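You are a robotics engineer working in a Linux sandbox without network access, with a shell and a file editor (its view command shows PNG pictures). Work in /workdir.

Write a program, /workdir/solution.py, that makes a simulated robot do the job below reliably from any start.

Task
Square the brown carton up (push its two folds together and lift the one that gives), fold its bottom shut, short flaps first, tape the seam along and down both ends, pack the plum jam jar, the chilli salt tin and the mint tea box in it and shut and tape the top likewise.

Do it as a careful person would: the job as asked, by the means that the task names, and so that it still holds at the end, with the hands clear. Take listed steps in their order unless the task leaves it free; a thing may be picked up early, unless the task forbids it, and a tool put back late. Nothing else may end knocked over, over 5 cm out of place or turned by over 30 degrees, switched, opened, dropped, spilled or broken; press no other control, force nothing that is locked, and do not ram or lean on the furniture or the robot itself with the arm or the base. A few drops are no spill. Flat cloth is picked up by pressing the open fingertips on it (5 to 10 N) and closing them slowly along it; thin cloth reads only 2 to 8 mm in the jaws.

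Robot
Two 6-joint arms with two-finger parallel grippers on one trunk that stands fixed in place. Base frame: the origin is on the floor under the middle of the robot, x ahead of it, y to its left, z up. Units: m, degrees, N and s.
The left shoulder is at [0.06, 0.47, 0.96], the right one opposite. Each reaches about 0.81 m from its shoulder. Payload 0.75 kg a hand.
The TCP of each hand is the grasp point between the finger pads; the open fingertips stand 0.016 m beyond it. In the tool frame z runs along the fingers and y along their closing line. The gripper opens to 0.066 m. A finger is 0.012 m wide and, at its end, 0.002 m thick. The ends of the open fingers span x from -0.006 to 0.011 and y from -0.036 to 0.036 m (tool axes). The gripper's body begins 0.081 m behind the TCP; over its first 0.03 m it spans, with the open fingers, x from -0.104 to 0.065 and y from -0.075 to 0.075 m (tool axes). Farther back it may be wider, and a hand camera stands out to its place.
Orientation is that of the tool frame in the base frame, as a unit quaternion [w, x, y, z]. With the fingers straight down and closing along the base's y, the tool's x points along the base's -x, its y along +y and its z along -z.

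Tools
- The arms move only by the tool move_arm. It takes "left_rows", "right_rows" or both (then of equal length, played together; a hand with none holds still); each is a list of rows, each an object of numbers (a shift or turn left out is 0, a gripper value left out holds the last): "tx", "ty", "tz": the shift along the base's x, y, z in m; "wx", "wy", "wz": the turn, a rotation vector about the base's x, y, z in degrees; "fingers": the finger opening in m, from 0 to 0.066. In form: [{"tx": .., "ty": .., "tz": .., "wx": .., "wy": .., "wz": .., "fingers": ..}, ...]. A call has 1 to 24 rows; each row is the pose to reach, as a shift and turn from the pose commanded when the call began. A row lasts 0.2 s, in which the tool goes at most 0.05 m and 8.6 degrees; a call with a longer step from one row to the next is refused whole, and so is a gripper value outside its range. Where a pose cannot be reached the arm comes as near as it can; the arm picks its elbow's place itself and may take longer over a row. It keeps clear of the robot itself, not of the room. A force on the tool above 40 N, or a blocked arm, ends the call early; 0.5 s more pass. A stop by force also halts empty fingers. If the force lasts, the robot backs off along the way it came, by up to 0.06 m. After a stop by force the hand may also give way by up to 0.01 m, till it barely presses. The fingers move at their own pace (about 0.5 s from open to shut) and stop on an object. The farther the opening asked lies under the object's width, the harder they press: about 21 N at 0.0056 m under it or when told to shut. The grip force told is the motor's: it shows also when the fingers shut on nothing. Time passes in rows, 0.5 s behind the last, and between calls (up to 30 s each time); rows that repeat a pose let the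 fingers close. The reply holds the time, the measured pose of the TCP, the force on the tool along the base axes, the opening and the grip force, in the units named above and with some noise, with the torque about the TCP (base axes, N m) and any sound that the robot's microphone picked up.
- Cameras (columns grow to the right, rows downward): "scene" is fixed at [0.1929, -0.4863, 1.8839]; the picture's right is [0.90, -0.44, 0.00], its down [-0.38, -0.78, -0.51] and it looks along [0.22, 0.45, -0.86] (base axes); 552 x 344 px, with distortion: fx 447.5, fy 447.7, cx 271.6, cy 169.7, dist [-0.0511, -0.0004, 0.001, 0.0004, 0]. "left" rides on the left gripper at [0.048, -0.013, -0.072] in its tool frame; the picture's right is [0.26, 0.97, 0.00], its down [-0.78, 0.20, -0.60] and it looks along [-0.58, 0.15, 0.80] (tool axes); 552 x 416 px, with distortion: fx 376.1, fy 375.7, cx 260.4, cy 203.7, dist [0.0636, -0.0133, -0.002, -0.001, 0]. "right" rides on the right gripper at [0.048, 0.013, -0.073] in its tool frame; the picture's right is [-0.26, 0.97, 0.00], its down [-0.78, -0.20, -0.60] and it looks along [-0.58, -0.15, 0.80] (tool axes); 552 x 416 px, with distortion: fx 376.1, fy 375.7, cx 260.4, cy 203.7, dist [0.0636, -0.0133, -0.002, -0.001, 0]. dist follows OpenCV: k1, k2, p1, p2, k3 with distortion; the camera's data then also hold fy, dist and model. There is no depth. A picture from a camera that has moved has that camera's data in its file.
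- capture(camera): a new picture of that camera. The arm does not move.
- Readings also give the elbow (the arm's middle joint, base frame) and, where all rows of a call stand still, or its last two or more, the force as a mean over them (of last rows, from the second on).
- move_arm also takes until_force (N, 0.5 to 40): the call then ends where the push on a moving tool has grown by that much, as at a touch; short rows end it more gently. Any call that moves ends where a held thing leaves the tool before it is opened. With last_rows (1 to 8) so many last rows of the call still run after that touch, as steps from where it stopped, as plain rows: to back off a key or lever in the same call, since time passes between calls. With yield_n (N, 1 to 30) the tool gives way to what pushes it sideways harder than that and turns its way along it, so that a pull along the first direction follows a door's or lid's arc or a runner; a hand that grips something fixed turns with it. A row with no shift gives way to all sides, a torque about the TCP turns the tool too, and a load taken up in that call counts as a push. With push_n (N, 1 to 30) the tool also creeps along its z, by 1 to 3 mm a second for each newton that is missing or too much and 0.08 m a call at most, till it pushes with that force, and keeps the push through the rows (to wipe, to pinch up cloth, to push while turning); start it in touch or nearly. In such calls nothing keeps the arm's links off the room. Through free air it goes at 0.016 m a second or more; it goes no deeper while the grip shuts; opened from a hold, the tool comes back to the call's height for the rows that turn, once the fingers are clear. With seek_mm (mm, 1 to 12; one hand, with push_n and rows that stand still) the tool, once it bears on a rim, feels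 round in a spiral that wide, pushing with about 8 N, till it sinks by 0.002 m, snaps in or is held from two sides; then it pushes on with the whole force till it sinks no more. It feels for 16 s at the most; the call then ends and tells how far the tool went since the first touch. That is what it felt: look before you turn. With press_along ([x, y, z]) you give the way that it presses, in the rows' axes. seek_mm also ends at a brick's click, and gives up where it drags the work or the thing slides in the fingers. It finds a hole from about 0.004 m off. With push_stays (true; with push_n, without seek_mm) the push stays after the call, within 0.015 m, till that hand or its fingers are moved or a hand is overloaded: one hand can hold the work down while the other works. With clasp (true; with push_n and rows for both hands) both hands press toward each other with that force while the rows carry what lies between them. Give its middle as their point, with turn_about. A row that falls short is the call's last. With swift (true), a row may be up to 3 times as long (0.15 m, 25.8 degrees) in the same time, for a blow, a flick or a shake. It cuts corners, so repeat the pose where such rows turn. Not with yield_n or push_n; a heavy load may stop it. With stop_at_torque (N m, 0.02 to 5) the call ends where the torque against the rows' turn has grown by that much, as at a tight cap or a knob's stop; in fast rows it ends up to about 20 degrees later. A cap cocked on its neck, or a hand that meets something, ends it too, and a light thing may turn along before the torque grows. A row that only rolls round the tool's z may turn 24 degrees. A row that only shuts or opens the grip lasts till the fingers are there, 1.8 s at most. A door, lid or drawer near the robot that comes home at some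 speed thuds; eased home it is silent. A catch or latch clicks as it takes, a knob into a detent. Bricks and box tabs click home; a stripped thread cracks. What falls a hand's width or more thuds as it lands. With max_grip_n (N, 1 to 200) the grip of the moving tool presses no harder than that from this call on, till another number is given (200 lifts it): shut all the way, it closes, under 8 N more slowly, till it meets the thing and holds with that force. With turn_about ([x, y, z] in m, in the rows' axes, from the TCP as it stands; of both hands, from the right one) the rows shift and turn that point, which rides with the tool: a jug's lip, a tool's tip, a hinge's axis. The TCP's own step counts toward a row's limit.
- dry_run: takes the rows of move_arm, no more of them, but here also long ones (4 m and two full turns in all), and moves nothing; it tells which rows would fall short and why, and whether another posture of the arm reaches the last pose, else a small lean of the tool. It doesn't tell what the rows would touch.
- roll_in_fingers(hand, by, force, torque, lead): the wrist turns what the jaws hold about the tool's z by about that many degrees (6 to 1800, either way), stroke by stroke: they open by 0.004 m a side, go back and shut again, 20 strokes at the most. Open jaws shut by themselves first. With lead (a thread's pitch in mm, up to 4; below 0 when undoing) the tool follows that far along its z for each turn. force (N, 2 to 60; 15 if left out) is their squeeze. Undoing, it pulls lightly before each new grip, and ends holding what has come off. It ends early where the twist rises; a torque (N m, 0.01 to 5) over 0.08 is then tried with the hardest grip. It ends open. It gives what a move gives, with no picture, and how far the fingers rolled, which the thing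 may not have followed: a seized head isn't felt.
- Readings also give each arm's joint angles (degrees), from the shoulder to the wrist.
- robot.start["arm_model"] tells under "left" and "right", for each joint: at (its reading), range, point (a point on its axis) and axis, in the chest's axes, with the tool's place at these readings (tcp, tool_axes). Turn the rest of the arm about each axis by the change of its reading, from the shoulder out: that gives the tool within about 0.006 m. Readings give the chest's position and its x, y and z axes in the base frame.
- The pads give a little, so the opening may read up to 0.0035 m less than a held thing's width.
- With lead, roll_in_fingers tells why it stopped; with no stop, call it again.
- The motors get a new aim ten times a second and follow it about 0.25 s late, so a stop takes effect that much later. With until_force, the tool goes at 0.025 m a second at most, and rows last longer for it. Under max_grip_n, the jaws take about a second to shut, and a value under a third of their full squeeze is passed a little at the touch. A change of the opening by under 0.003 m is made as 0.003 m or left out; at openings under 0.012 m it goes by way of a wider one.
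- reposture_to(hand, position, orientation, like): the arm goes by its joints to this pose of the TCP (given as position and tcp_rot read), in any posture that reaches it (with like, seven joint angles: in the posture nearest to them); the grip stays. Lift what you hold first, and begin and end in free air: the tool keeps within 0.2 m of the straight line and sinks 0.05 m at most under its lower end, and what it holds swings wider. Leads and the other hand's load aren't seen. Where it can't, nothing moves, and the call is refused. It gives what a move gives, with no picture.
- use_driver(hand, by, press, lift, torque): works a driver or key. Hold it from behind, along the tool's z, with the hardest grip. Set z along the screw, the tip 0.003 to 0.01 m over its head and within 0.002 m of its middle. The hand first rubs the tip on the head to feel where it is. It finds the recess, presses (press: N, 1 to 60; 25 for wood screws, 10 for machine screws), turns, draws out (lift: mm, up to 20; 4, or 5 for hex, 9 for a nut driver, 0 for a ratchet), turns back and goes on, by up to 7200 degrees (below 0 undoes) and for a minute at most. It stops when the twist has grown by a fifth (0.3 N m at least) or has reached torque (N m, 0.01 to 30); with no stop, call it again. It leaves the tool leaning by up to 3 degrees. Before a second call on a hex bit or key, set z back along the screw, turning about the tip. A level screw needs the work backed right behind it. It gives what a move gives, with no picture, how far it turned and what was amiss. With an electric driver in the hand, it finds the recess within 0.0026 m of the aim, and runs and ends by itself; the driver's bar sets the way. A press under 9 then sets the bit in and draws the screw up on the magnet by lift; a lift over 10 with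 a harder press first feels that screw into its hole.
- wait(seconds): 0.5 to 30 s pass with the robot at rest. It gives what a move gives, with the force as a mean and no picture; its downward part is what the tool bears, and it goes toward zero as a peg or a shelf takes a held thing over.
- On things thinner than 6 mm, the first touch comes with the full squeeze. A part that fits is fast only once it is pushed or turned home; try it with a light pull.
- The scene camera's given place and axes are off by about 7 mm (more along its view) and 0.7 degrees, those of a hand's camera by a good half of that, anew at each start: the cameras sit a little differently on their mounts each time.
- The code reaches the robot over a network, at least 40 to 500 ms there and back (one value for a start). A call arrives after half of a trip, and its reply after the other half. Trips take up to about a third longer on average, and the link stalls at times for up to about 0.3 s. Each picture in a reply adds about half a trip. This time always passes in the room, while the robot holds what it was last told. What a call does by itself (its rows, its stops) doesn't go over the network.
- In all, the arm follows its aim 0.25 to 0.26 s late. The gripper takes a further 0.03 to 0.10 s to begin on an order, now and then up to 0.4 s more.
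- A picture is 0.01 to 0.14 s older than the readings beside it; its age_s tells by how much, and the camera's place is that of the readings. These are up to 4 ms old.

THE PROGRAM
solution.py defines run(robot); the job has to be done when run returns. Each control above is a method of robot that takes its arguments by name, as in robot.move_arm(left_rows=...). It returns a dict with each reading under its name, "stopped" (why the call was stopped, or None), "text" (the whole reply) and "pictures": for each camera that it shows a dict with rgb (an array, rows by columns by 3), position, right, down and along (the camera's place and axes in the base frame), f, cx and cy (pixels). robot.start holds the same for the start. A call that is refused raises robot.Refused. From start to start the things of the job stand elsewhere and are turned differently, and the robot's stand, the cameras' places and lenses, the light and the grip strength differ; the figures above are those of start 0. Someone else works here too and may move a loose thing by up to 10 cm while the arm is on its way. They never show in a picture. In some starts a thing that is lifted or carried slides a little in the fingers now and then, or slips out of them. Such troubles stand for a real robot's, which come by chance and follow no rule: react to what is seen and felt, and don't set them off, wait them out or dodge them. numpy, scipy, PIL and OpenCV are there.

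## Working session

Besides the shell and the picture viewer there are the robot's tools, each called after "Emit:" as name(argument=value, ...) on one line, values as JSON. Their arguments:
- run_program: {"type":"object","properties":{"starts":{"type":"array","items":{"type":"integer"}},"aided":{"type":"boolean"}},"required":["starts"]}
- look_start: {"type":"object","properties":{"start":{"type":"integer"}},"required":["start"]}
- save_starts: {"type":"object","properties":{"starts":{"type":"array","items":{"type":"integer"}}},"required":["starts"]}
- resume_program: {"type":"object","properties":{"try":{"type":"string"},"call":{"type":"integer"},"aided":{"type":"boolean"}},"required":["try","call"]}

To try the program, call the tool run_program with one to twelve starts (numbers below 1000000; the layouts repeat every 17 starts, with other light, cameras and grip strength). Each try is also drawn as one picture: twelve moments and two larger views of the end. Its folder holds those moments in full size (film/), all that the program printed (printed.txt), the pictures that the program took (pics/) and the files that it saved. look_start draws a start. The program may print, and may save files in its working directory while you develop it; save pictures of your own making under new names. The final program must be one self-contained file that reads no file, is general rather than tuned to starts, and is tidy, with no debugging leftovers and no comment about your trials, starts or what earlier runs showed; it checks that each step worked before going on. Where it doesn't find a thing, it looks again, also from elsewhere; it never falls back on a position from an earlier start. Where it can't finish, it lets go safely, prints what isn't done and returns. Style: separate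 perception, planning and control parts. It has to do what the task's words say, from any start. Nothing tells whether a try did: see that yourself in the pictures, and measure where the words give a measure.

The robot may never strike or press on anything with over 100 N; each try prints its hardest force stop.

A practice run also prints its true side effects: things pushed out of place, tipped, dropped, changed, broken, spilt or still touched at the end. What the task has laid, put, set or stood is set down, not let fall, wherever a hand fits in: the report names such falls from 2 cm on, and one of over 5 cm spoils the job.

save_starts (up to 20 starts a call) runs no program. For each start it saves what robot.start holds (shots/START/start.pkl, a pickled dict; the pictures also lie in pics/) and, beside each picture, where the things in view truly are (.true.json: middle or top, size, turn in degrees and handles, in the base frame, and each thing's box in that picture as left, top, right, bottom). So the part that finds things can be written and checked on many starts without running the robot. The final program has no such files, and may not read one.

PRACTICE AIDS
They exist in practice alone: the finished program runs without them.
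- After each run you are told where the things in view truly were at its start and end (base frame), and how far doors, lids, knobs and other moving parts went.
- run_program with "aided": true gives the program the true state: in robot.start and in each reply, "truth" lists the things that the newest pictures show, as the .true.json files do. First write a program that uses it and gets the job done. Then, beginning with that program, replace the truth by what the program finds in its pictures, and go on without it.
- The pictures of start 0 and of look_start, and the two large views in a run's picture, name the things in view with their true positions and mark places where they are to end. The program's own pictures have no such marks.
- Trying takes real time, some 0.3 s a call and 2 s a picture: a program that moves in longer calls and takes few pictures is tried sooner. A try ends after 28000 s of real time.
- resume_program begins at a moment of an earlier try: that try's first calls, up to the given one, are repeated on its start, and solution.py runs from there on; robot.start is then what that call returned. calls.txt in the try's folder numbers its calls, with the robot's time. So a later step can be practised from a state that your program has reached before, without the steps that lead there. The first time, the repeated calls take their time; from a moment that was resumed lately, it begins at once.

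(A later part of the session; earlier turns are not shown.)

```bash
cd /workdir; ls; wc -l src/*.py; cat dev/mk.sh; cat src/f_job.py
```

```text
dev
pics
runs
shots
solution.py
src
start0
tmp
   174 src/a_geometry.py
   161 src/b_models.py
   313 src/c_perception.py
   212 src/c_perception2.py
   154 src/d_planning.py
   250 src/d_planning2.py
   181 src/e_control.py
   637 src/f_job.py
  2082 total
#!/bin/bash
# mk.sh final | mk.sh dev [extra python text]
cd /workdir; cat src/[a-f]_*.py > solution.py
if [ "$1" = dev ]; then cat dev/harness.py >> solution.py; echo "$2" >> solution.py; fi
python -c "compile(open('solution.py').read(),'s','exec')"


# ======================================================================================
# The job
# ======================================================================================

SURE = 0.5                              # share of its edges that confirms a thing
NEARBY, ANYWHERE = 0.02, 0.12           # how far from its last place a thing is looked for
SHUT = (90, 90, 90, 90)


def require(condition, otherwise):
    if not condition:
        raise Trouble(otherwise)


class Bench:
    """Keeps track of the things on the table, and brings the hands to them."""

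    def __init__(self, robot):
        self.arms = Arms(robot)
        self.eyes = Eyes(robot, self.arms)
        self.cartons = []               # what the carton may be like, the likeliest first
        self.gun, self.hold = None, None
        self.things = {}                # those that still stand outside

    @property
    def carton(self):
        return self.cartons[0]

    def expect(self, carton):
        self.cartons = [carton, self.carton]

    def obstacles(self, but=None):
        if self.gun is None:
            return [CLUTTER, LEAFLET]
        things = [self.carton, *self.things.values()] + ([] if self.hold else [self.gun])
        return [LEAFLET] + [box for thing in things if thing is not but for box in thing.boxes()]

    def travel(self, targets, but=None):
        self.arms.travel(targets, self.obstacles(but))

    def step_aside(self, *hands):
        self.travel({hand: ASIDE for hand in hands})

    def locate(self, name, find, guesses, hands, spare):
        """Looks near the first guess, then widely round all of them, then again with spare hands from above."""
        for attempt in range(2):
            views = self.eyes.views(hands)
            found, share = find(views, guesses[0], NEARBY)
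            if share < SURE + 0.1:
                found, share = best_fit([(found, share)] + [find(views, guess, ANYWHERE) for guess in guesses])
            if share > SURE:
                return found
            if attempt or not spare:
                raise Trouble(f"the {name} is not to be seen")
            self.step_aside(*spare)
            hands = spare[:1]
            self.travel({hands[0]: overlooking(hands[0], guesses[0].centre)})

    def see_carton(self, hands=(LEFT, RIGHT), spare=()):
        carton = self.locate("carton", find_carton, self.cartons, hands, spare)
        self.cartons = [carton if carton.attitude == "flat" else replace(carton, play=np.minimum(carton.play, 8))]

    def see_gun(self, hands=(LEFT,), spare=(LEFT,)):
        self.gun = self.locate("tape gun", lambda views, gun, radius: find_gun(views, gun, radius, 8 + 320 * radius),
                               [self.gun], hands, spare)

    def see_thing(self, item, hands=(RIGHT,)):
        self.things[item] = self.locate(item.name, find_standing, [self.things[item]], hands, (RIGHT,))

    def approach(self, hover, look):
        """Goes to the poses that hover() gives and looks from there, till the thing is where they expect it."""
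        for _ in range(4):
            self.travel(hover())
            look()
            if all(np.linalg.norm(reachable(hand, pose).p - self.arms.goal(hand).p) < 0.015
                   for hand, pose in hover().items()):
                return
        raise Trouble("a thing does not stay where it is")

    def approach_carton(self, hover):
        attitude = self.carton.attitude

        def look():
            self.see_carton()
            require(self.carton.attitude == attitude, "the carton does not lie as it did")

        self.approach(lambda: hover(self.carton), look)

    def survey(self):
        """Finds all things, and learns the errors of the arms and cameras from views of the flat carton."""
        self.gun = None
        self.travel(both(lambda hand: PARKED))
        for hand in SIDE:
            self.arms.reposture(hand, PARKED)
        flat, share = find_flat([self.eyes.view(SCENE)])
        if share < SURE:
            self.travel({LEFT: overlooking(LEFT, vec(0.4, 0.05, TABLE))})
            flat, share = find_flat(self.eyes.views([LEFT]))
        require(share > SURE, "the flat carton is not to be seen")
        views = []
        for hand in SIDE:
            for q in calibration_postures(hand, flat):
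                self.travel({hand: q})
                views.append(self.eyes.view(hand))
            self.travel({hand: PARKED})
        scene = self.eyes.view(SCENE)
        again, share = fit_pose([scene], flat_shape, flat)
        require(share > SURE and np.linalg.norm(again.centre - flat.centre) < 0.003, "the carton has been moved")
        self.eyes.errors, flat = calibrate(scene, views, again)
        for hand in SIDE:
            self.arms.set_errors(hand, self.eyes.errors[hand][6:12], self.eyes.errors[hand][12:] / 1000)
        self.cartons = [flat]
        self.things = {item: self.locate(item.name, lambda views, thing, _: find_standing(views, thing, 0.33),
                                         [Standing(vec(0.45, -0.27, TRAY + item.height), 0, item)], (), (RIGHT,))
                       for item in ITEMS}
        self.gun = self.locate("tape gun", lambda views, gun, _: find_gun(views, gun, 0.28, 60),
                               [Gun(vec(0.58, 0.32, GUN_HEIGHT), 0)], (), (LEFT,))


class Job(Bench):
    """The steps of the job. Each looks first at what is left to do, so that it can be tried again."""

    def __init__(self, robot):
        super().__init__(robot)
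        self.gun_home, self.slots, self.carried = None, None, None
        self.bare = None                # how many spots in each part of the tape's path lack tape

    # ---- The tape gun ----

    def take_gun(self):
        arms = self.arms
        self.approach(lambda: {LEFT: gun_hover(gun_grasp(self.gun))}, self.see_gun)
        self.gun_home = self.gun_home or self.gun
        grasp = gun_grasp(self.gun)
        arms.move(LEFT, shifted(grasp, 0.045 * Z))
        arms.settle(LEFT)
        arms.move(LEFT, grasp, speed=0.012)
        arms.settle(LEFT)
        arms.grip([LEFT], 0.0, max_grip_n=200)
        require(0.016 < arms.width(LEFT) < 0.028, "the fingers have missed the tape gun's handle")
        self.set_hold(HANGING)
        arms.shift({LEFT: 0.08 * Z}, speed=0.008)
        arms.shift({LEFT: 0.12 * Z}, speed=0.02)
        require(arms.width(LEFT) > 0.016, "the tape gun has left the hand")

    def set_hold(self, hold):
        self.hold = hold
        self.arms.carry(LEFT, gun_load(hold))

    def put_gun(self, place):
        """Lays the gun down nose first; it swings back in the fingers as the handle sinks."""
        arms, skew = self.arms, wrap(heading(gun_grasp(place).R[:, 0]) - place.yaw)
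        middle = place.point(-0.14, 0.05, 0)
        place = Gun(middle + rz(skew) @ (place.centre - middle), place.yaw + skew)
        end = gun_grasp(place)._replace(opening=0.0)
        self.travel({LEFT: shifted(end, place.axes @ vec(0.02, 0, 0.16))})
        arms.move(LEFT, shifted(end, place.axes @ vec(0.02, 0, 0.11)))
        arms.settle(LEFT)
        arms.move(LEFT, shifted(end, place.axes @ vec(0.008, 0, 0.05)), speed=0.008)
        arms.carry(LEFT, NO_LOAD._replace(weight=2.0))
        arms.move(LEFT, end, speed=0.006)
        arms.carry(LEFT, NO_LOAD)
        arms.move(LEFT, end)
        arms.grip([LEFT], 0.05)
        self.gun, self.hold = place, None
        arms.shift({LEFT: 0.05 * Z}, speed=0.012)
        arms.move(LEFT, gun_hover(gun_grasp(place)))
        self.see_gun()

    # ---- Squaring the carton up and standing it bottom up ----

    def lay_out(self):
        """Drags the flat carton to where there is room to square it."""
        arms = self.arms
        for _ in range(5):
            place, crowded = squaring_place(self.carton, self.gun, self.things.values())
            if crowded and np.linalg.norm(self.gun.centre - GUN_REST.centre) > 0.03:
                self.take_gun()
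                self.put_gun(GUN_REST)
                continue
            if np.abs(self.carton.centre - place.centre).max() < 0.013 and abs(wrap(self.carton.yaw)) < 5:
                return
            self.approach_carton(lambda flat: raised(dragging(drag_stroke(flat, place))[0], 0.05))
            stroke = drag_stroke(self.carton, place)
            steps, press = dragging(stroke), both(lambda hand: -4 * Z)
            arms.follow([raised(steps[0], 0.008)])
            arms.follow(steps[:1], speed=0.005, push=press)
            self.expect(stroke[-1])
            arms.follow(steps[1:], speed=0.01, push=press)
            arms.shift(both(lambda hand: 0.005 * Z))
            arms.shift(both(lambda hand: 0.05 * Z))
            self.see_carton(spare=(LEFT, RIGHT))
        raise Trouble("the flat carton does not follow the fingers")

    def feel_table(self, flat):
        """Sets both hands' fingertips on the table beside the flat carton, which tells their true height."""
        arms = self.arms
        step = {LEFT: pinning(flat, 0.018, 0.001), RIGHT: shifted(hooking(flat, 2), flat.axes @ vec(0, -0.016, -0.001))}
        arms.follow([raised(step, 0.014)])
        arms.settle(LEFT, RIGHT)
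        arms.follow([step], speed=0.005, push=both(lambda hand: -5.5 * Z))
        for hand in SIDE:
            arms.arm[hand].base = arms.arm[hand].base + arms.lack(hand)[2] * Z
        arms.follow([{LEFT: pinning(flat, 0.012, 0.0075), RIGHT: step[RIGHT]}], speed=0.005)
        arms.settle(LEFT)

    def pin(self, flat):
        """Slides the left fingertips against the upper layer's edge and presses the lower layer down."""
        arms = self.arms
        for height in (0.0075, 0.009, 0.006):
            arms.move(LEFT, pinning(flat, 0.012, height), speed=0.005)
            arms.settle(LEFT)
            arms.move(LEFT, pinning(flat, -0.003, height), speed=0.004)
            arms.move(LEFT, pinning(flat, -0.003, 0.0045), push=-8.3 * Z)
            if abs(arms.lack(LEFT)[2]) < 0.002:
                return
            arms.move(LEFT, pinning(flat, -0.003, 0.014))
        raise Trouble("the left fingertips find no hold on the flat carton's lower layer")

    def square_up(self):
        arms = self.arms
        self.see_carton((), (LEFT, RIGHT))
        if self.carton.attitude == "flat":
            self.lay_out()
            self.approach_carton(lambda flat: raised({LEFT: pinning(flat, 0.018, 0), RIGHT: hooking(flat, 2)}, 0.06))
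            flat = self.carton
            require(abs(flat.centre[0] - 0.47) < 0.025 and abs(flat.yaw) < 10, "the flat carton has been moved")
            self.feel_table(flat)
            self.pin(flat)
            arms.move(RIGHT, hooking(flat, 2), speed=0.004, push=hook_push(flat, 0))
            flat = replace(flat, centre=flat.centre - arms.lack(RIGHT)[1] * Y)
            self.expect(opened(flat, 90))
            for start, end in zip((2, 8, 15, 30, 60), (8, 15, 30, 60, 90)):
                arms.move(RIGHT, *(hooking(flat, angle) for angle in np.linspace(start, end, 4)),
                          speed=0.007, push=hook_push(flat, end))
            arms.move(RIGHT, *(hooking(flat, angle) for angle in np.linspace(90, 135, 8)), speed=0.01, push=vec(0, 1, -3))
            arms.wait(13)
            arms.shift({LEFT: 0.005 * Z})
            arms.move(LEFT, pinning(flat, 0.016, 0.012), pinning(flat, 0.03, 0.08), speed=0.012)
            arms.move(RIGHT, *(hooking(flat, angle) for angle in np.linspace(135, 78, 8)), speed=0.012)
            arms.shift({RIGHT: vec(0, -0.02, 0.04)})
            self.see_carton(spare=(LEFT, RIGHT))
        require(self.carton.attitude == "lying" and abs(self.carton.shear) < 12, "the carton has not opened square")

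    def stand_up(self):
        arms = self.arms
        self.see_carton(spare=(LEFT, RIGHT))
        if self.carton.attitude == "lying":
            self.approach_carton(lambda carton: pinching(carton, 0, 0.05, 0.04))
            arms.follow([pinching(self.carton, 0, 0.05)], speed=0.015)
            arms.grip(SIDE, 0.0, max_grip_n=200)
            steps, stood = standing_up(self.carton)
            self.expect(stood)
            arms.follow(steps, speed=0.025)
            arms.follow([pinching(stood, 90, 0.0)], speed=0.008)
            arms.grip(SIDE, 0.04)
            arms.follow([pinching_from_above(stood, 0.04), raised(pinching_from_above(stood, 0.04), 0.04)])
            self.see_carton(spare=(LEFT, RIGHT))
        require(self.carton.attitude == "bottom up", "the carton does not stand")
        self.bring_to_work()

    def bring_to_work(self):
        """Carries the standing carton by its upright flaps to the work place."""
        arms = self.arms
        self.approach_carton(lambda carton: raised(pinching_from_above(carton, 0.04), 0.04))
        arms.follow([pinching_from_above(self.carton, 0.04)], speed=0.015)
        arms.grip(SIDE, 0.0, max_grip_n=200)
        steps = spinning(self.carton)
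        self.expect(moved_to(self.carton, WORK, 1, self.carton.centre[2]))
        arms.follow(steps, speed=0.02)
        arms.grip(SIDE, 0.04)
        arms.shift(both(lambda hand: 0.04 * Z))
        self.see_carton(spare=(LEFT, RIGHT))
        require(self.at_work(), "the carton is not at the work place")

    def at_work(self):
        return np.linalg.norm((self.carton.centre - WORK.centre)[:2]) < 0.03 and abs(self.carton.yaw - WORK.yaw) < 10

    # ---- Folding ----

    def fold_short_bottom(self):
        """Folds the short flaps so far in that they spring back to about level."""
        arms = self.arms
        self.approach_carton(lambda carton: raised(overfolding(carton, 0, 0.025), 0.04))
        carton = self.carton
        arms.follow([overfolding(carton, 0, 0.014)])
        self.cartons = [replace(carton, upper=(88, 88, 0, 0), play=(40, 40, 8, 8))]
        arms.follow([overfolding(carton, angle) for angle in np.linspace(0, 170, 12)], speed=0.02)
        arms.wait(6)
        arms.follow([overfolding(carton, angle) for angle in np.linspace(170, 70, 6)], speed=0.02)
        arms.follow([raised(overfolding(carton, 50), 0.07)])
        self.see_carton(spare=(LEFT, RIGHT))
        require(min(self.carton.upper[:2]) > 65, "the short flaps do not stay down")

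    def long_hover(self, carton, hand):
        return folding_long(carton, hand, min(carton.upper[LONG_FLAP[hand]], 40), 0.026)

    def shut_bottom(self):
        """Folds the long flaps from both sides at once, since the empty carton would slide."""
        arms = self.arms
        if max(self.carton.upper[2:]) < 25 and min(self.carton.upper[:2]) < 65:
< truncated lines 327-359 >
...ed=0.012, push=-7 * Z)
        self.travel({RIGHT: shifted(self.long_hover(carton, RIGHT), 0.05 * Z)})
        arms.move(RIGHT, self.long_hover(carton, RIGHT))
        arms.settle(RIGHT)
        for angle in np.linspace(min(carton.upper[OUTER], 40), 68, 5)[1:]:
            arms.move(RIGHT, folding_long(carton, RIGHT, angle), speed=0.012, push=flap_push(carton, RIGHT, angle))
        self.lay_bar(carton)

    def tuck_short_top(self):
        arms = self.arms

        def hover(carton):
            return tucking(carton, min(*carton.upper[:2], 40), 0.02)

        self.approach_carton(lambda carton: raised(hover(carton), 0.045))
        carton = self.carton
        arms.follow([hover(carton)])
        arms.settle(LEFT, RIGHT)
        self.cartons = [replace(carton, upper=(60, 60, *carton.upper[2:]), play=(48, 48, 8, 8))]
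        arms.follow([tucking(carton, angle) for angle in np.linspace(min(*carton.upper[:2], 40), 104, 10)],
                    speed=0.012, push=both(lambda hand: -2 * Z))
        arms.follow([{LEFT: tucking(carton, 104, radius=0.04, along=-0.005)[LEFT], RIGHT: straddling(carton, 0.004)}],
                    speed=0.008, push={LEFT: -6 * Z, RIGHT: -3 * Z})
        arms.move(RIGHT, straddling(carton, 0.014), speed=0.005, push=-9 * Z)
        arms.shift({LEFT: carton.axes @ vec(0, 0.03, 0.03)})
        arms.shift({LEFT: carton.axes @ vec(0, 0.04, 0.07)})

    def lay_bar(self, carton):
        """The right fingers take over both long flaps, and the left hand leaves."""
        arms = self.arms
        arms.move(RIGHT, barring(carton, height=0.018), speed=0.008, push=carton.axes @ vec(-4, 0, -7))
        arms.move(RIGHT, barring(carton), speed=0.008, push=-13 * Z)
        arms.shift({LEFT: 0.012 * Z})
        arms.shift({LEFT: carton.axes @ vec(-0.06, 0.03, 0.08)})
        self.press_bar(carton)

    def press_bar(self, carton):
        self.arms.move(RIGHT, barring(carton), speed=0.008, push=-17 * Z)
        require(abs(self.arms.lack(RIGHT)[2]) < 0.012, "the long flaps do not go down")
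        self.cartons = [replace(carton, upper=SHUT, play=(0, 0, 0, 0))]
        self.see_carton((LEFT,))

    # ---- Taping ----

    def roll(self, stations, ahead=0.0, down=0.0, across=0.0, speed=0.006, turn=4):
        """Takes the roller through (along, height, lean) stations, pushing ahead and down with so many newtons."""
        self.arms.move(LEFT, *(rolling(self.hold, self.carton, *station, across) for station in stations),
                       push=self.carton.axes @ vec(0, ahead, -down), speed=speed, turn=turn)
        require(self.arms.width(LEFT) > 0.016, "the tape gun has left the hand")

    def roller(self, hand=None):
        """Where the roller is over the top: across the seam, along it and above it."""
        hand = hand or self.arms.pose(LEFT)
        return (hand.p + hand.R @ self.hold.roller - self.carton.on_top(0, 0)) @ self.carton.axes

    def correct_roller(self, error):
        """Takes the roller to be farther across, along and up by that much than was thought."""
        shift = self.arms.goal(LEFT).R.T @ self.carton.axes @ error
        self.set_hold(self.hold._replace(roller=self.hold.roller + shift))

    def see_roller(self):
        """Finds the seam, and the roller as it presses on the top, with the right camera. Tells whether it did."""
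        view, (across, along, _) = self.eyes.view(RIGHT, [RIGHT]), self.roller()
        roller, share = find_roller(view, self.carton.on_top(across, along, ROLLER), self.arms.pose(LEFT).R @ self.hold.axes)
        carton, sure = find_seam(view, self.carton)
        if min(share, sure) < SURE:
            return False
        self.cartons = [carton]
        self.correct_roller(((roller - carton.centre) @ carton.axes[:, 0] - self.roller(self.arms.goal(LEFT))[0]) * X)
        return True

    def aim_roller(self):
        """Sets the roller down lightly beside the seam, to feel and see how the gun hangs."""
        self.travel({LEFT: rolling(self.hold, self.carton, -0.075, 0.05, 0, -0.045)})
        self.roll([(-0.068, 0.024, 0)], across=-0.045, speed=0.012)
        for along in (-0.062, -0.056, -0.048):
            self.roll([(along, ROLLER, 0)], 0, 5, -0.045)
            self.correct_roller((self.roller()[2] - ROLLER) * -Z)
            if along > -0.06 and self.see_roller():
                return
        raise Trouble("the roller is not to be seen by the seam")

    def lay(self, part, start, stations, ahead, down):
        """Rolls through stations till the tape is heard to unwind: harder if need be, and a little to each side."""
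        self.arms.heard = ""
        for harder, across in ((1, 0), (1.25, 0), (1.25, 0.007), (1.25, -0.007)):
            self.roll([start], 0, min(down, 3), across, 0.012)
            self.roll(stations[:1], ahead * harder, down * harder, across)
            self.roll(stations[1:], ahead * harder, down * harder, across, 0.007)
            if self.arms.heard.count("rip") >= min(2, (self.bare[part] + 1) // 2):
                self.correct_roller(-across * X)
                return

    def tape_near_end(self):
        """Sticks the tape's end to the near wall and rolls up round the edge."""
        self.roll([(-0.07, 0.03, 0)], across=-0.045, speed=0.012)
        self.roll([(-0.145, 0.03, 0), (-0.14, -0.04, 0)], speed=0.025)
        self.lay("near end", (-0.134, -0.052, 0), [(-WALL, -0.052, 0), (-WALL, -0.01, 0)], 5.3, -0.5)
        self.roll([(-WALL, 0.002, 0)], 2, -2)
        self.roll([(-0.117, 0.019, 0)], 0, -1)
        for ahead in (0, 1.5, 3):
            self.roll([(-0.098, 0.018, 0)], ahead)
            if self.roller()[1] > -0.104:
                break
        self.roll([(-0.094, ROLLER, 0)], 0, 8)
        require(self.roller()[1] > -0.106 and self.roller()[2] > 0.004, "the roller has not come onto the top")

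    def tape_seam(self):
        """The right fingers make way for the roller, and come back behind it."""
        arms = self.arms
        arms.shift({RIGHT: 0.008 * Z})
        arms.move(RIGHT, barring(self.carton, -0.025, 0.04, 0.047), speed=0.02)
        self.see_roller()
        arms.move(RIGHT, barring(self.carton, -0.04, 0.045, 0.07))
        self.cartons = [replace(self.carton, taped=True)]
        self.lay("near half", (-0.092, ROLLER, 0), [(-0.092, ROLLER, 0), (0, ROLLER, 10)], 0, 8)
        self.lay("far half", (0, ROLLER, 10), [(0, ROLLER, 10), (0.075, ROLLER, 22), (0.09, ROLLER, 28)], 0, 8)
        arms.move(RIGHT, barring(self.carton, -0.025, 0.02, -0.018), speed=0.025)
        arms.move(RIGHT, barring(self.carton, -0.025, 0, -0.018), speed=0.008, push=-17 * Z)

    def tape_far_end(self):
        """Rolls round the far edge and down the wall, then tips the blade onto the tape."""
        self.roll([(0.102, ROLLER, 35)], 0, 7.5)
        self.roll([(0.112, ROLLER, 42)], 0, 4)
        self.roll([(0.122, 0.006, 50), (0.126, -0.006, 56)], 0, 1)
        self.lay("far end", (0.126, -0.017, 60), [(WALL, -0.017, 60), (WALL, -0.058, 60)], -6.5, 0)
        self.arms.heard = ""
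        for lean in (48, 41, 35, 29, 23):
            self.roll([(WALL, -0.054, lean)], -3.5, 1, turn=3)
            if "snap" in self.arms.heard:
                break
        self.roll([(0.15, -0.05, 35)], speed=0.008)
        self.roll([(0.165, 0.04, 30)], speed=0.015)

    def check_tape(self):
        self.travel(both(lambda hand: inspecting(hand, self.carton)))
        self.see_carton()
        self.bare = find_bare(self.eyes.views(SIDE), self.carton)
        lacking = [part for part, spots in self.bare.items() if spots]
        require(not lacking, "tape is lacking at the " + " and the ".join(lacking))

    def close(self, shut, gun_place):
        """Shuts the upper flaps, unless tape holds them already, and tapes them."""
        carton = self.carton
        if min(carton.upper) > 80:
            self.cartons = [carton, replace(carton, upper=(90, 90, 55, 55), play=(0, 0, 40, 40), taped=False)]
        self.see_carton(spare=(LEFT, RIGHT))
        if self.carton.taped:
            self.approach_carton(lambda carton: {RIGHT: barring(carton, height=0.04)})
            self.press_bar(self.carton)
        else:
            self.bare = {"near end": 3, "near half": 5, "far half": 5, "far end": 3}
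            shut()
        self.take_gun()
        self.aim_roller()
        self.tape_near_end()
        self.tape_seam()
        self.tape_far_end()
        self.arms.shift({RIGHT: 0.008 * Z})
        self.arms.shift({RIGHT: 0.06 * Z})
        self.put_gun(gun_place or self.gun_home)
        self.check_tape()

    def close_bottom(self):
        self.close(self.shut_bottom, GUN_REST)

    def close_top(self):
        self.close(self.shut_top, None)

    # ---- Turning over and packing ----

    def turn_over(self):
        arms = self.arms
        self.see_carton(spare=(LEFT, RIGHT))
        if self.carton.attitude == "bottom up":
            self.step_aside(RIGHT)
            middle, yaw, _, slope = turning_over(self.carton)[0]
            hover = clasping(middle + 0.13 * Z, yaw, 0, slope, 0.04)
            arms.reposture(RIGHT, arms.posture(RIGHT, hover[RIGHT], flipped=True))
            self.travel({LEFT: hover[LEFT]})
            self.see_carton()
            stages = turning_over(self.carton)
            arms.follow([clasping(*stages[0], 0.016)])
            arms.settle(LEFT, RIGHT)
            self.expect(Carton(vec(*WORK.centre[:2], MIDDLE_HEIGHT["upright"]), WORK.yaw, "upright", -self.carton.shear,
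                               lower=SHUT, play=(8, 8, 8, 8)))
            for stage in stages:
                arms.follow([clasping(*stage, 0.001)], speed=0.008, turn=5,
                            push=both(lambda hand: -7 * SIDE[hand] * rz(stage[1]) @ Y))
            middle, yaw, turned, slope = stages[-1]
            arms.follow([clasping(middle, yaw, turned, slope, 0.012)], speed=0.005)
            arms.follow([clasping(middle + 0.065 * Z, yaw, turned, -25, 0.025),
                         clasping(middle + 0.17 * Z, yaw, turned, -30, 0.05)])
            arms.reposture(RIGHT, ASIDE)
            self.see_carton(spare=(LEFT, RIGHT))
        require(self.carton.attitude == "upright", "the carton has not turned over")

    def spread_flaps(self):
        """Bends the top flaps outwards, to make room for the hand."""
        arms = self.arms
        for walls in (SHORT_FLAP, LONG_FLAP):
            self.approach_carton(lambda carton: raised(spreading(carton, walls, 17), 0.06))
            carton = self.carton
            arms.follow([spreading(carton, walls, 17)])
            self.cartons = [replace(carton, upper=tuple(-24 if wall in walls.values() else carton.upper[wall] for wall in range(4)),
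                                    play=(24, 24, 24, 24))]
            arms.follow([spreading(carton, walls, angle) for angle in np.linspace(0, -65, 5)], speed=0.01)
            arms.follow([spreading(carton, walls, angle) for angle in np.linspace(-40, 0, 4)], speed=0.015)
            arms.shift(both(lambda hand: 0.06 * Z))
        self.step_aside(LEFT, RIGHT)
        self.see_carton((), (LEFT, RIGHT))
        require(max(self.carton.upper) < -8, "the top flaps do not stay spread")

    def pack(self, item):
        arms = self.arms
        self.slots = self.slots or share_slots(self.things.values())
        slot = self.slots[item]

        def grasp():
            thing = self.things[item]
            return thing_grasp(thing, slot.tilt, self.obstacles(but=thing))

        self.see_thing(item, ())
        self.approach(lambda: {RIGHT: shifted(grasp()[0], (0.116 - item.height) * Z)}, lambda: self.see_thing(item))
        pose, yaw = grasp()
        arms.move(RIGHT, shifted(pose, 0.035 * Z))
        arms.settle(RIGHT)
        arms.move(RIGHT, pose, speed=0.012)
        arms.grip([RIGHT], 0.0, max_grip_n=item.grip)
        require(0.044 < arms.width(RIGHT) < 0.056, f"the fingers have missed the {item.name}")
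        thing = self.things.pop(item)
        self.carried = thing
        arms.carry(RIGHT, thing_load(thing, pose))
        arms.shift({RIGHT: 0.08 * Z}, speed=0.015)

        def placing(height):
            turn = rz(self.carton.yaw + 90 - yaw)
            point = in_slot(self.carton, item, slot).centre + turn @ (pose.p - thing.centre)
            return Pose(point + height * Z, turn @ pose.R, 0.0)

        self.approach(lambda: {RIGHT: placing(0.17)}, lambda: self.see_carton((RIGHT,)))
        arms.move(RIGHT, placing(0.075), speed=0.025)
        arms.settle(RIGHT)
        arms.move(RIGHT, placing(0.012), speed=0.012)
        arms.carry(RIGHT, NO_LOAD)
        arms.move(RIGHT, placing(-0.001), speed=0.005)
        arms.grip([RIGHT], OPEN)
        self.carried = None
        arms.shift({RIGHT: 0.055 * Z}, speed=0.015)
        packed, share = find_standing([self.eyes.view(RIGHT)], in_slot(self.carton, item, slot), NEARBY)
        arms.move(RIGHT, placing(0.17)._replace(opening=OPEN))
        require(share > SURE, f"the {item.name} is not to be seen in the carton")

    def finish(self):
        self.travel(both(lambda hand: PARKED))

    def steps(self):
        return [("finding the things", self.survey),
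                ("squaring the carton up", self.square_up),
                ("standing it bottom up", self.stand_up),
                ("shutting and taping its bottom", self.close_bottom),
                ("turning it over", self.turn_over),
                ("spreading its top flaps", self.spread_flaps),
                *((f"packing the {item.name}", lambda item=item: self.pack(item)) for item in ITEMS),
                ("shutting and taping its top", self.close_top),
                ("taking the hands away", self.finish)]

    def let_go(self):
        """Takes the hands off the carton and clear of it, and lays the gun down."""
        arms = self.arms
        if not self.hold and not self.carried:
            arms.grip(SIDE, 0.04)
        arms.shift(both(lambda hand: 0.01 * Z))
        for hand in SIDE:
            if arms.pose(hand).p[2] < 1.0:
                arms.shift({hand: (1.0 - arms.pose(hand).p[2]) * Z}, speed=0.02)
        for hand in SIDE:
            if not (hand == LEFT and self.hold):
                arms.reposture(hand, ASIDE)
        if self.hold:
            self.put_gun(GUN_REST)

    def attempt(self, name, step):
        for _ in range(3):
            try:
                step()
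                return True
            except (Trouble, self.arms.robot.Refused) as trouble:
                print(f"Trouble in {name}: {trouble}.")
            try:
                self.let_go()
            except (Trouble, self.arms.robot.Refused) as trouble:
                print(f"Trouble in letting go: {trouble}.")
        return False


def run(robot):
    job = Job(robot)
    steps = job.steps()
    while steps and job.attempt(*steps[0]):
        steps.pop(0)
    print("Not done: " + "; ".join(name for name, _ in steps) + "." if steps else "The job is done.")
```

```bash
cd /workdir; sed -n 322,362p src/f_job.py; cat src/e_control.py
```

```text
        straddle = max(self.carton.upper[2:]) < 25
        if straddle:
            self.tuck_short_top()
        carton = self.carton
        start = min(carton.upper[INNER], 40)
        self.travel({LEFT: shifted(self.long_hover(carton, LEFT), 0.03 * Z)})
        arms.move(LEFT, self.long_hover(carton, LEFT))
        arms.settle(LEFT)
        arms.move(LEFT, *(folding_long(carton, LEFT, angle, radius=np.interp(angle, [30, 60], [0.06, 0.04]))
                          for angle in np.linspace(start, 75, 9)), speed=0.012, push=-2 * Z)
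        self.cartons = [replace(carton, upper=(90, 90, 50, carton.upper[OUTER]), play=(0, 0, 48, 48))]
        if straddle:
            arms.shift({RIGHT: carton.axes @ vec(0.012, -0.004, 0.04)}, speed=0.012)
            arms.move(RIGHT, shifted(arms.goal(RIGHT), carton.axes @ vec(0.04, -0.04, 0.075))._replace(opening=0.0))
        arms.move(LEFT, *(folding_long(carton, LEFT, angle, radius=0.052) for angle in (80, 90)), speed=0.012, push=-7 * Z)
        self.travel({RIGHT: shifted(self.long_hover(carton, RIGHT), 0.05 * Z)})
        arms.move(RIGHT, self.long_hover(carton, RIGHT))
        arms.settle(RIGHT)
        for angle in np.linspace(min(carton.upper[OUTER], 40), 68, 5)[1:]:
            arms.move(RIGHT, folding_long(carton, RIGHT, angle), speed=0.012, push=flap_push(carton, RIGHT, angle))
        self.lay_bar(carton)

    def tuck_short_top(self):
        arms = self.arms

        def hover(carton):
            return tucking(carton, min(*carton.upper[:2], 40), 0.02)

        self.approach_carton(lambda carton: raised(hover(carton), 0.045))
        carton = self.carton
        arms.follow([hover(carton)])
        arms.settle(LEFT, RIGHT)
        self.cartons = [replace(carton, upper=(60, 60, *carton.upper[2:]), play=(48, 48, 8, 8))]
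        arms.follow([tucking(carton, angle) for angle in np.linspace(min(*carton.upper[:2], 40), 104, 10)],
                    speed=0.012, push=both(lambda hand: -2 * Z))
        arms.follow([{LEFT: tucking(carton, 104, radius=0.04, along=-0.005)[LEFT], RIGHT: straddling(carton, 0.004)}],
                    speed=0.008, push={LEFT: -6 * Z, RIGHT: -3 * Z})
        arms.move(RIGHT, straddling(carton, 0.014), speed=0.005, push=-9 * Z)
        arms.shift({LEFT: carton.axes @ vec(0, 0.03, 0.03)})
        arms.shift({LEFT: carton.axes @ vec(0, 0.04, 0.07)})



# ======================================================================================
# Control
# ======================================================================================

FRICTION = vec(0.2, 0.7, 0.4, 0.2, 0.14, 0.33)      # degrees by which each joint trails its aim
STIFFNESS = vec(100, 250, 250, 58, 120, 28)        # N m for a radian


def sag(hand, q):
    """How far the arm's own weight turns each joint, with the opposite sign."""
    _, R, joints, axes = chain(hand, q)
    upper, fore, tool = rz(-SIDE[hand] * q[0]) @ ry(q[1]), unit(joints[3] - joints[2]), R[:, 2]
    levers = np.array([0 * Z, 1.13 * upper[:, 2] + 0.12 * upper[:, 0] + 0.52 * fore + 0.2 * tool,
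                       0.53 * fore + 0.1 * tool, 0.64 * tool - 0.06 * R[:, 0], 0.33 * tool - 0.04 * R[:, 0], 0 * Z])
    return (axes * np.cross(levers, Z)).sum(1)


@dataclass
class Arm:
    """What an arm was last told, and what is known of its errors and its load."""
    hand: str
    goal: np.ndarray                    # true joint angles aimed at
    opening: float
    offsets: np.ndarray                 # true less read joint angles
    way: np.ndarray                     # the way each joint last moved, from -1 to 1
    bias: np.ndarray                    # correction learnt in this posture
    base: np.ndarray                    # true less modelled place of the whole arm
    push: np.ndarray                    # force that it is meant to exert
    load: Load = NO_LOAD
    sent: Pose = None                   # pose last commanded
    sure: bool = False                  # whether that pose is known exactly

    def command(self):
        """Pose to command so that the soft arm comes to rest at its goal and exerts its push."""
        q, R, weight = self.goal, forward(self.hand, self.goal).R, self.load.weight * Z
        moment = np.cross(R @ self.load.centre, weight) + np.cross(R @ self.load.contact, self.push)
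        give = np.degrees(jacobian(self.hand, q).T @ np.r_[weight + self.push, moment] / STIFFNESS)
        return forward(self.hand, q - self.offsets + sag(self.hand, q) + FRICTION * self.way + self.bias + give)


class Arms:
    """Moves both arms by true poses."""

    def __init__(self, robot):
        self.robot, self.reply, self.heard = robot, robot.start, ""
        self.arm = {hand: Arm(hand, self.read(hand), OPEN, *np.zeros((3, 6)), *np.zeros((2, 3))) for hand in SIDE}
        for arm in self.arm.values():
            arm.sent = arm.command()

    def read(self, hand):
        return np.delete(self.reply[hand + "_joint angles"], 2)

    def joints(self, hand):
        return self.read(hand) + self.arm[hand].offsets

    def width(self, hand):
        return self.reply[hand + "_gripper_width"]

    def force(self, hand):
        return vec(*self.reply[hand + "_contact_force"])

    def pose(self, hand):
        return shifted(forward(hand, self.joints(hand), self.width(hand)), self.arm[hand].base)

    def goal(self, hand):
        return shifted(forward(hand, self.arm[hand].goal, self.arm[hand].opening), self.arm[hand].base)

    def lack(self, hand):
        """From where a hand is to where it is meant to be."""
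        return self.goal(hand).p - self.pose(hand).p

    def parts(self, hand):
        arm = self.arm[hand]
        return [part + arm.base for part in arm_parts(hand, self.joints(hand), self.width(hand), arm.load.parts)]

    def set_errors(self, hand, offsets, base):
        arm = self.arm[hand]
        arm.goal, arm.offsets, arm.base = arm.goal + offsets - arm.offsets, offsets, base

    def carry(self, hand, load):
        self.arm[hand].load = load

    def note(self, reply):
        self.reply = reply
        self.heard += "".join(line for line in reply["text"].split("\n") if line.startswith("heard"))

    def wait(self, seconds):
        self.note(self.robot.wait(seconds=seconds))

    def play(self, rows, push=None, **options):
        """Sends rows of (joint angles, opening), split where a row would be too long. A push builds up gently."""
        orders = []
        state = {hand: replace(self.arm[hand]) for hand in rows[0]}
        changes = {hand: (push or {}).get(hand, 0 * Z) - arm.push for hand, arm in state.items()}
        ramp = 1 + int(max(map(np.linalg.norm, changes.values())) / 3)
        for number, row in enumerate(rows + rows[-1:] * (ramp - len(rows))):
            before, state = state, {hand: replace(arm) for hand, arm in state.items()}
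            for hand, arm in state.items():
                q, arm.opening = row[hand]
                arm.way, arm.goal = np.clip(arm.way + (q - arm.goal) / 0.15, -1, 1), q
                arm.push = arm.push + changes[hand] / ramp * (number < ramp)
                arm.sent = arm.command()
            count = 1 + int(max(max(np.linalg.norm(arm.sent.p - before[hand].sent.p) / 0.048,
                                    np.linalg.norm(to_rotvec(arm.sent.R @ before[hand].sent.R.T)) / 8.3)
                                for hand, arm in state.items()))
            orders += [{hand: replace(arm, sent=between(before[hand].sent, arm.sent, index / count))
                        for hand, arm in state.items()} for index in range(1, count + 1)]
        for first in range(0, len(orders), 21):
            self.send(orders[first:first + 21], options)

    def send(self, orders, options):
        keys = ("tx", "ty", "tz", "wx", "wy", "wz", "fingers")
        rows = {}
        for hand in orders[0]:
            origin = self.arm[hand].sent
            rows[hand + "_rows"] = [
                dict(zip(keys, map(float, (*arm.sent.p - origin.p, *to_rotvec(arm.sent.R @ origin.R.T), arm.opening))))
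                for arm in (order[hand] for order in orders)]
        self.note(self.robot.move_arm(**rows, **options))
        self.arm.update(orders[-1])
        if self.reply["stopped"] or "out of reach" in self.reply["text"]:
            for hand in orders[0]:
                arm = self.arm[hand]
                arm.goal, arm.push, arm.sure = self.joints(hand), 0 * Z, False
                arm.sent = arm.command()
            raise Trouble(f"a move was cut short: {self.reply['stopped'] or 'out of reach'}")

    def follow(self, steps, speed=0.035, turn=7, push=None, **options):
        """Takes the hands through steps of poses, at so many metres and degrees a row."""
        start = {hand: self.arm[hand].goal for hand in steps[0]}
        steps = [{hand: shifted(pose, -self.arm[hand].base) for hand, pose in step.items()} for step in steps]
        self.play(sample_motion(start, steps, speed, turn), push, **options)

    def move(self, hand, *poses, push=None, **options):
        self.follow([{hand: pose} for pose in poses], push=None if push is None else {hand: push}, **options)

    def shift(self, shifts, **options):
        self.follow([{hand: shifted(self.goal(hand), shift) for hand, shift in shifts.items()}], **options)

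    def grip(self, hands, opening, **options):
        self.play([{hand: (self.arm[hand].goal, opening) for hand in hands}], **options)

    def settle(self, *hands):
        """Works off what the joints lack of their aim. For free air only."""
        for _ in range(3):
            late = [hand for hand in hands if np.linalg.norm(self.lack(hand)) > 0.0015]
            if not late:
                return
            for hand in late:
                arm = self.arm[hand]
                lack = arm.goal - self.joints(hand)
                lack[np.abs(lack) < 0.06] = 0
                arm.way = np.where(lack, np.sign(lack), arm.way)
                arm.bias = np.clip(arm.bias + 0.8 * lack, -0.8, 0.8)
            self.play([{hand: (self.arm[hand].goal, self.arm[hand].opening) for hand in late}])

    def reposture(self, hand, q):
        """Goes to joint angles by an absolute command, after which the commanded pose is known again."""
        arm = replace(self.arm[hand], goal=q, way=np.sign(q - self.arm[hand].goal), bias=np.zeros(6), push=0 * Z)
        sent = arm.command()
        x, y, z, w = map(float, Rotation.from_matrix(sent.R).as_quat())
        self.note(self.robot.reposture_to(hand=hand, position=sent.p.tolist(), orientation=[w, x, y, z],
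                                          like=np.insert(q, 2, 0).tolist()))
        self.arm[hand] = replace(arm, sent=sent, sure=not self.reply["stopped"])
        if self.reply["stopped"]:
            raise Trouble(f"a move was cut short: {self.reply['stopped']}")

    def posture(self, hand, pose, flipped=False):
        return postures(hand, reachable(hand, shifted(pose, -self.arm[hand].base)))[flipped]

    def travel(self, targets, boxes):
        """Takes each hand round the boxes to a pose or to joint angles."""
        ends = {hand: self.posture(hand, end) if isinstance(end, Pose) else end for hand, end in targets.items()}
        bodies = {hand: Body(arm.goal, getattr(targets.get(hand), "opening", arm.opening), arm.load)
                  for hand, arm in self.arm.items()}
        for rows in plan_travel(bodies, ends, ROOM + boxes):
            for hand in rows[0]:
                self.arm[hand].bias = np.zeros(6)
            self.play(rows)
```

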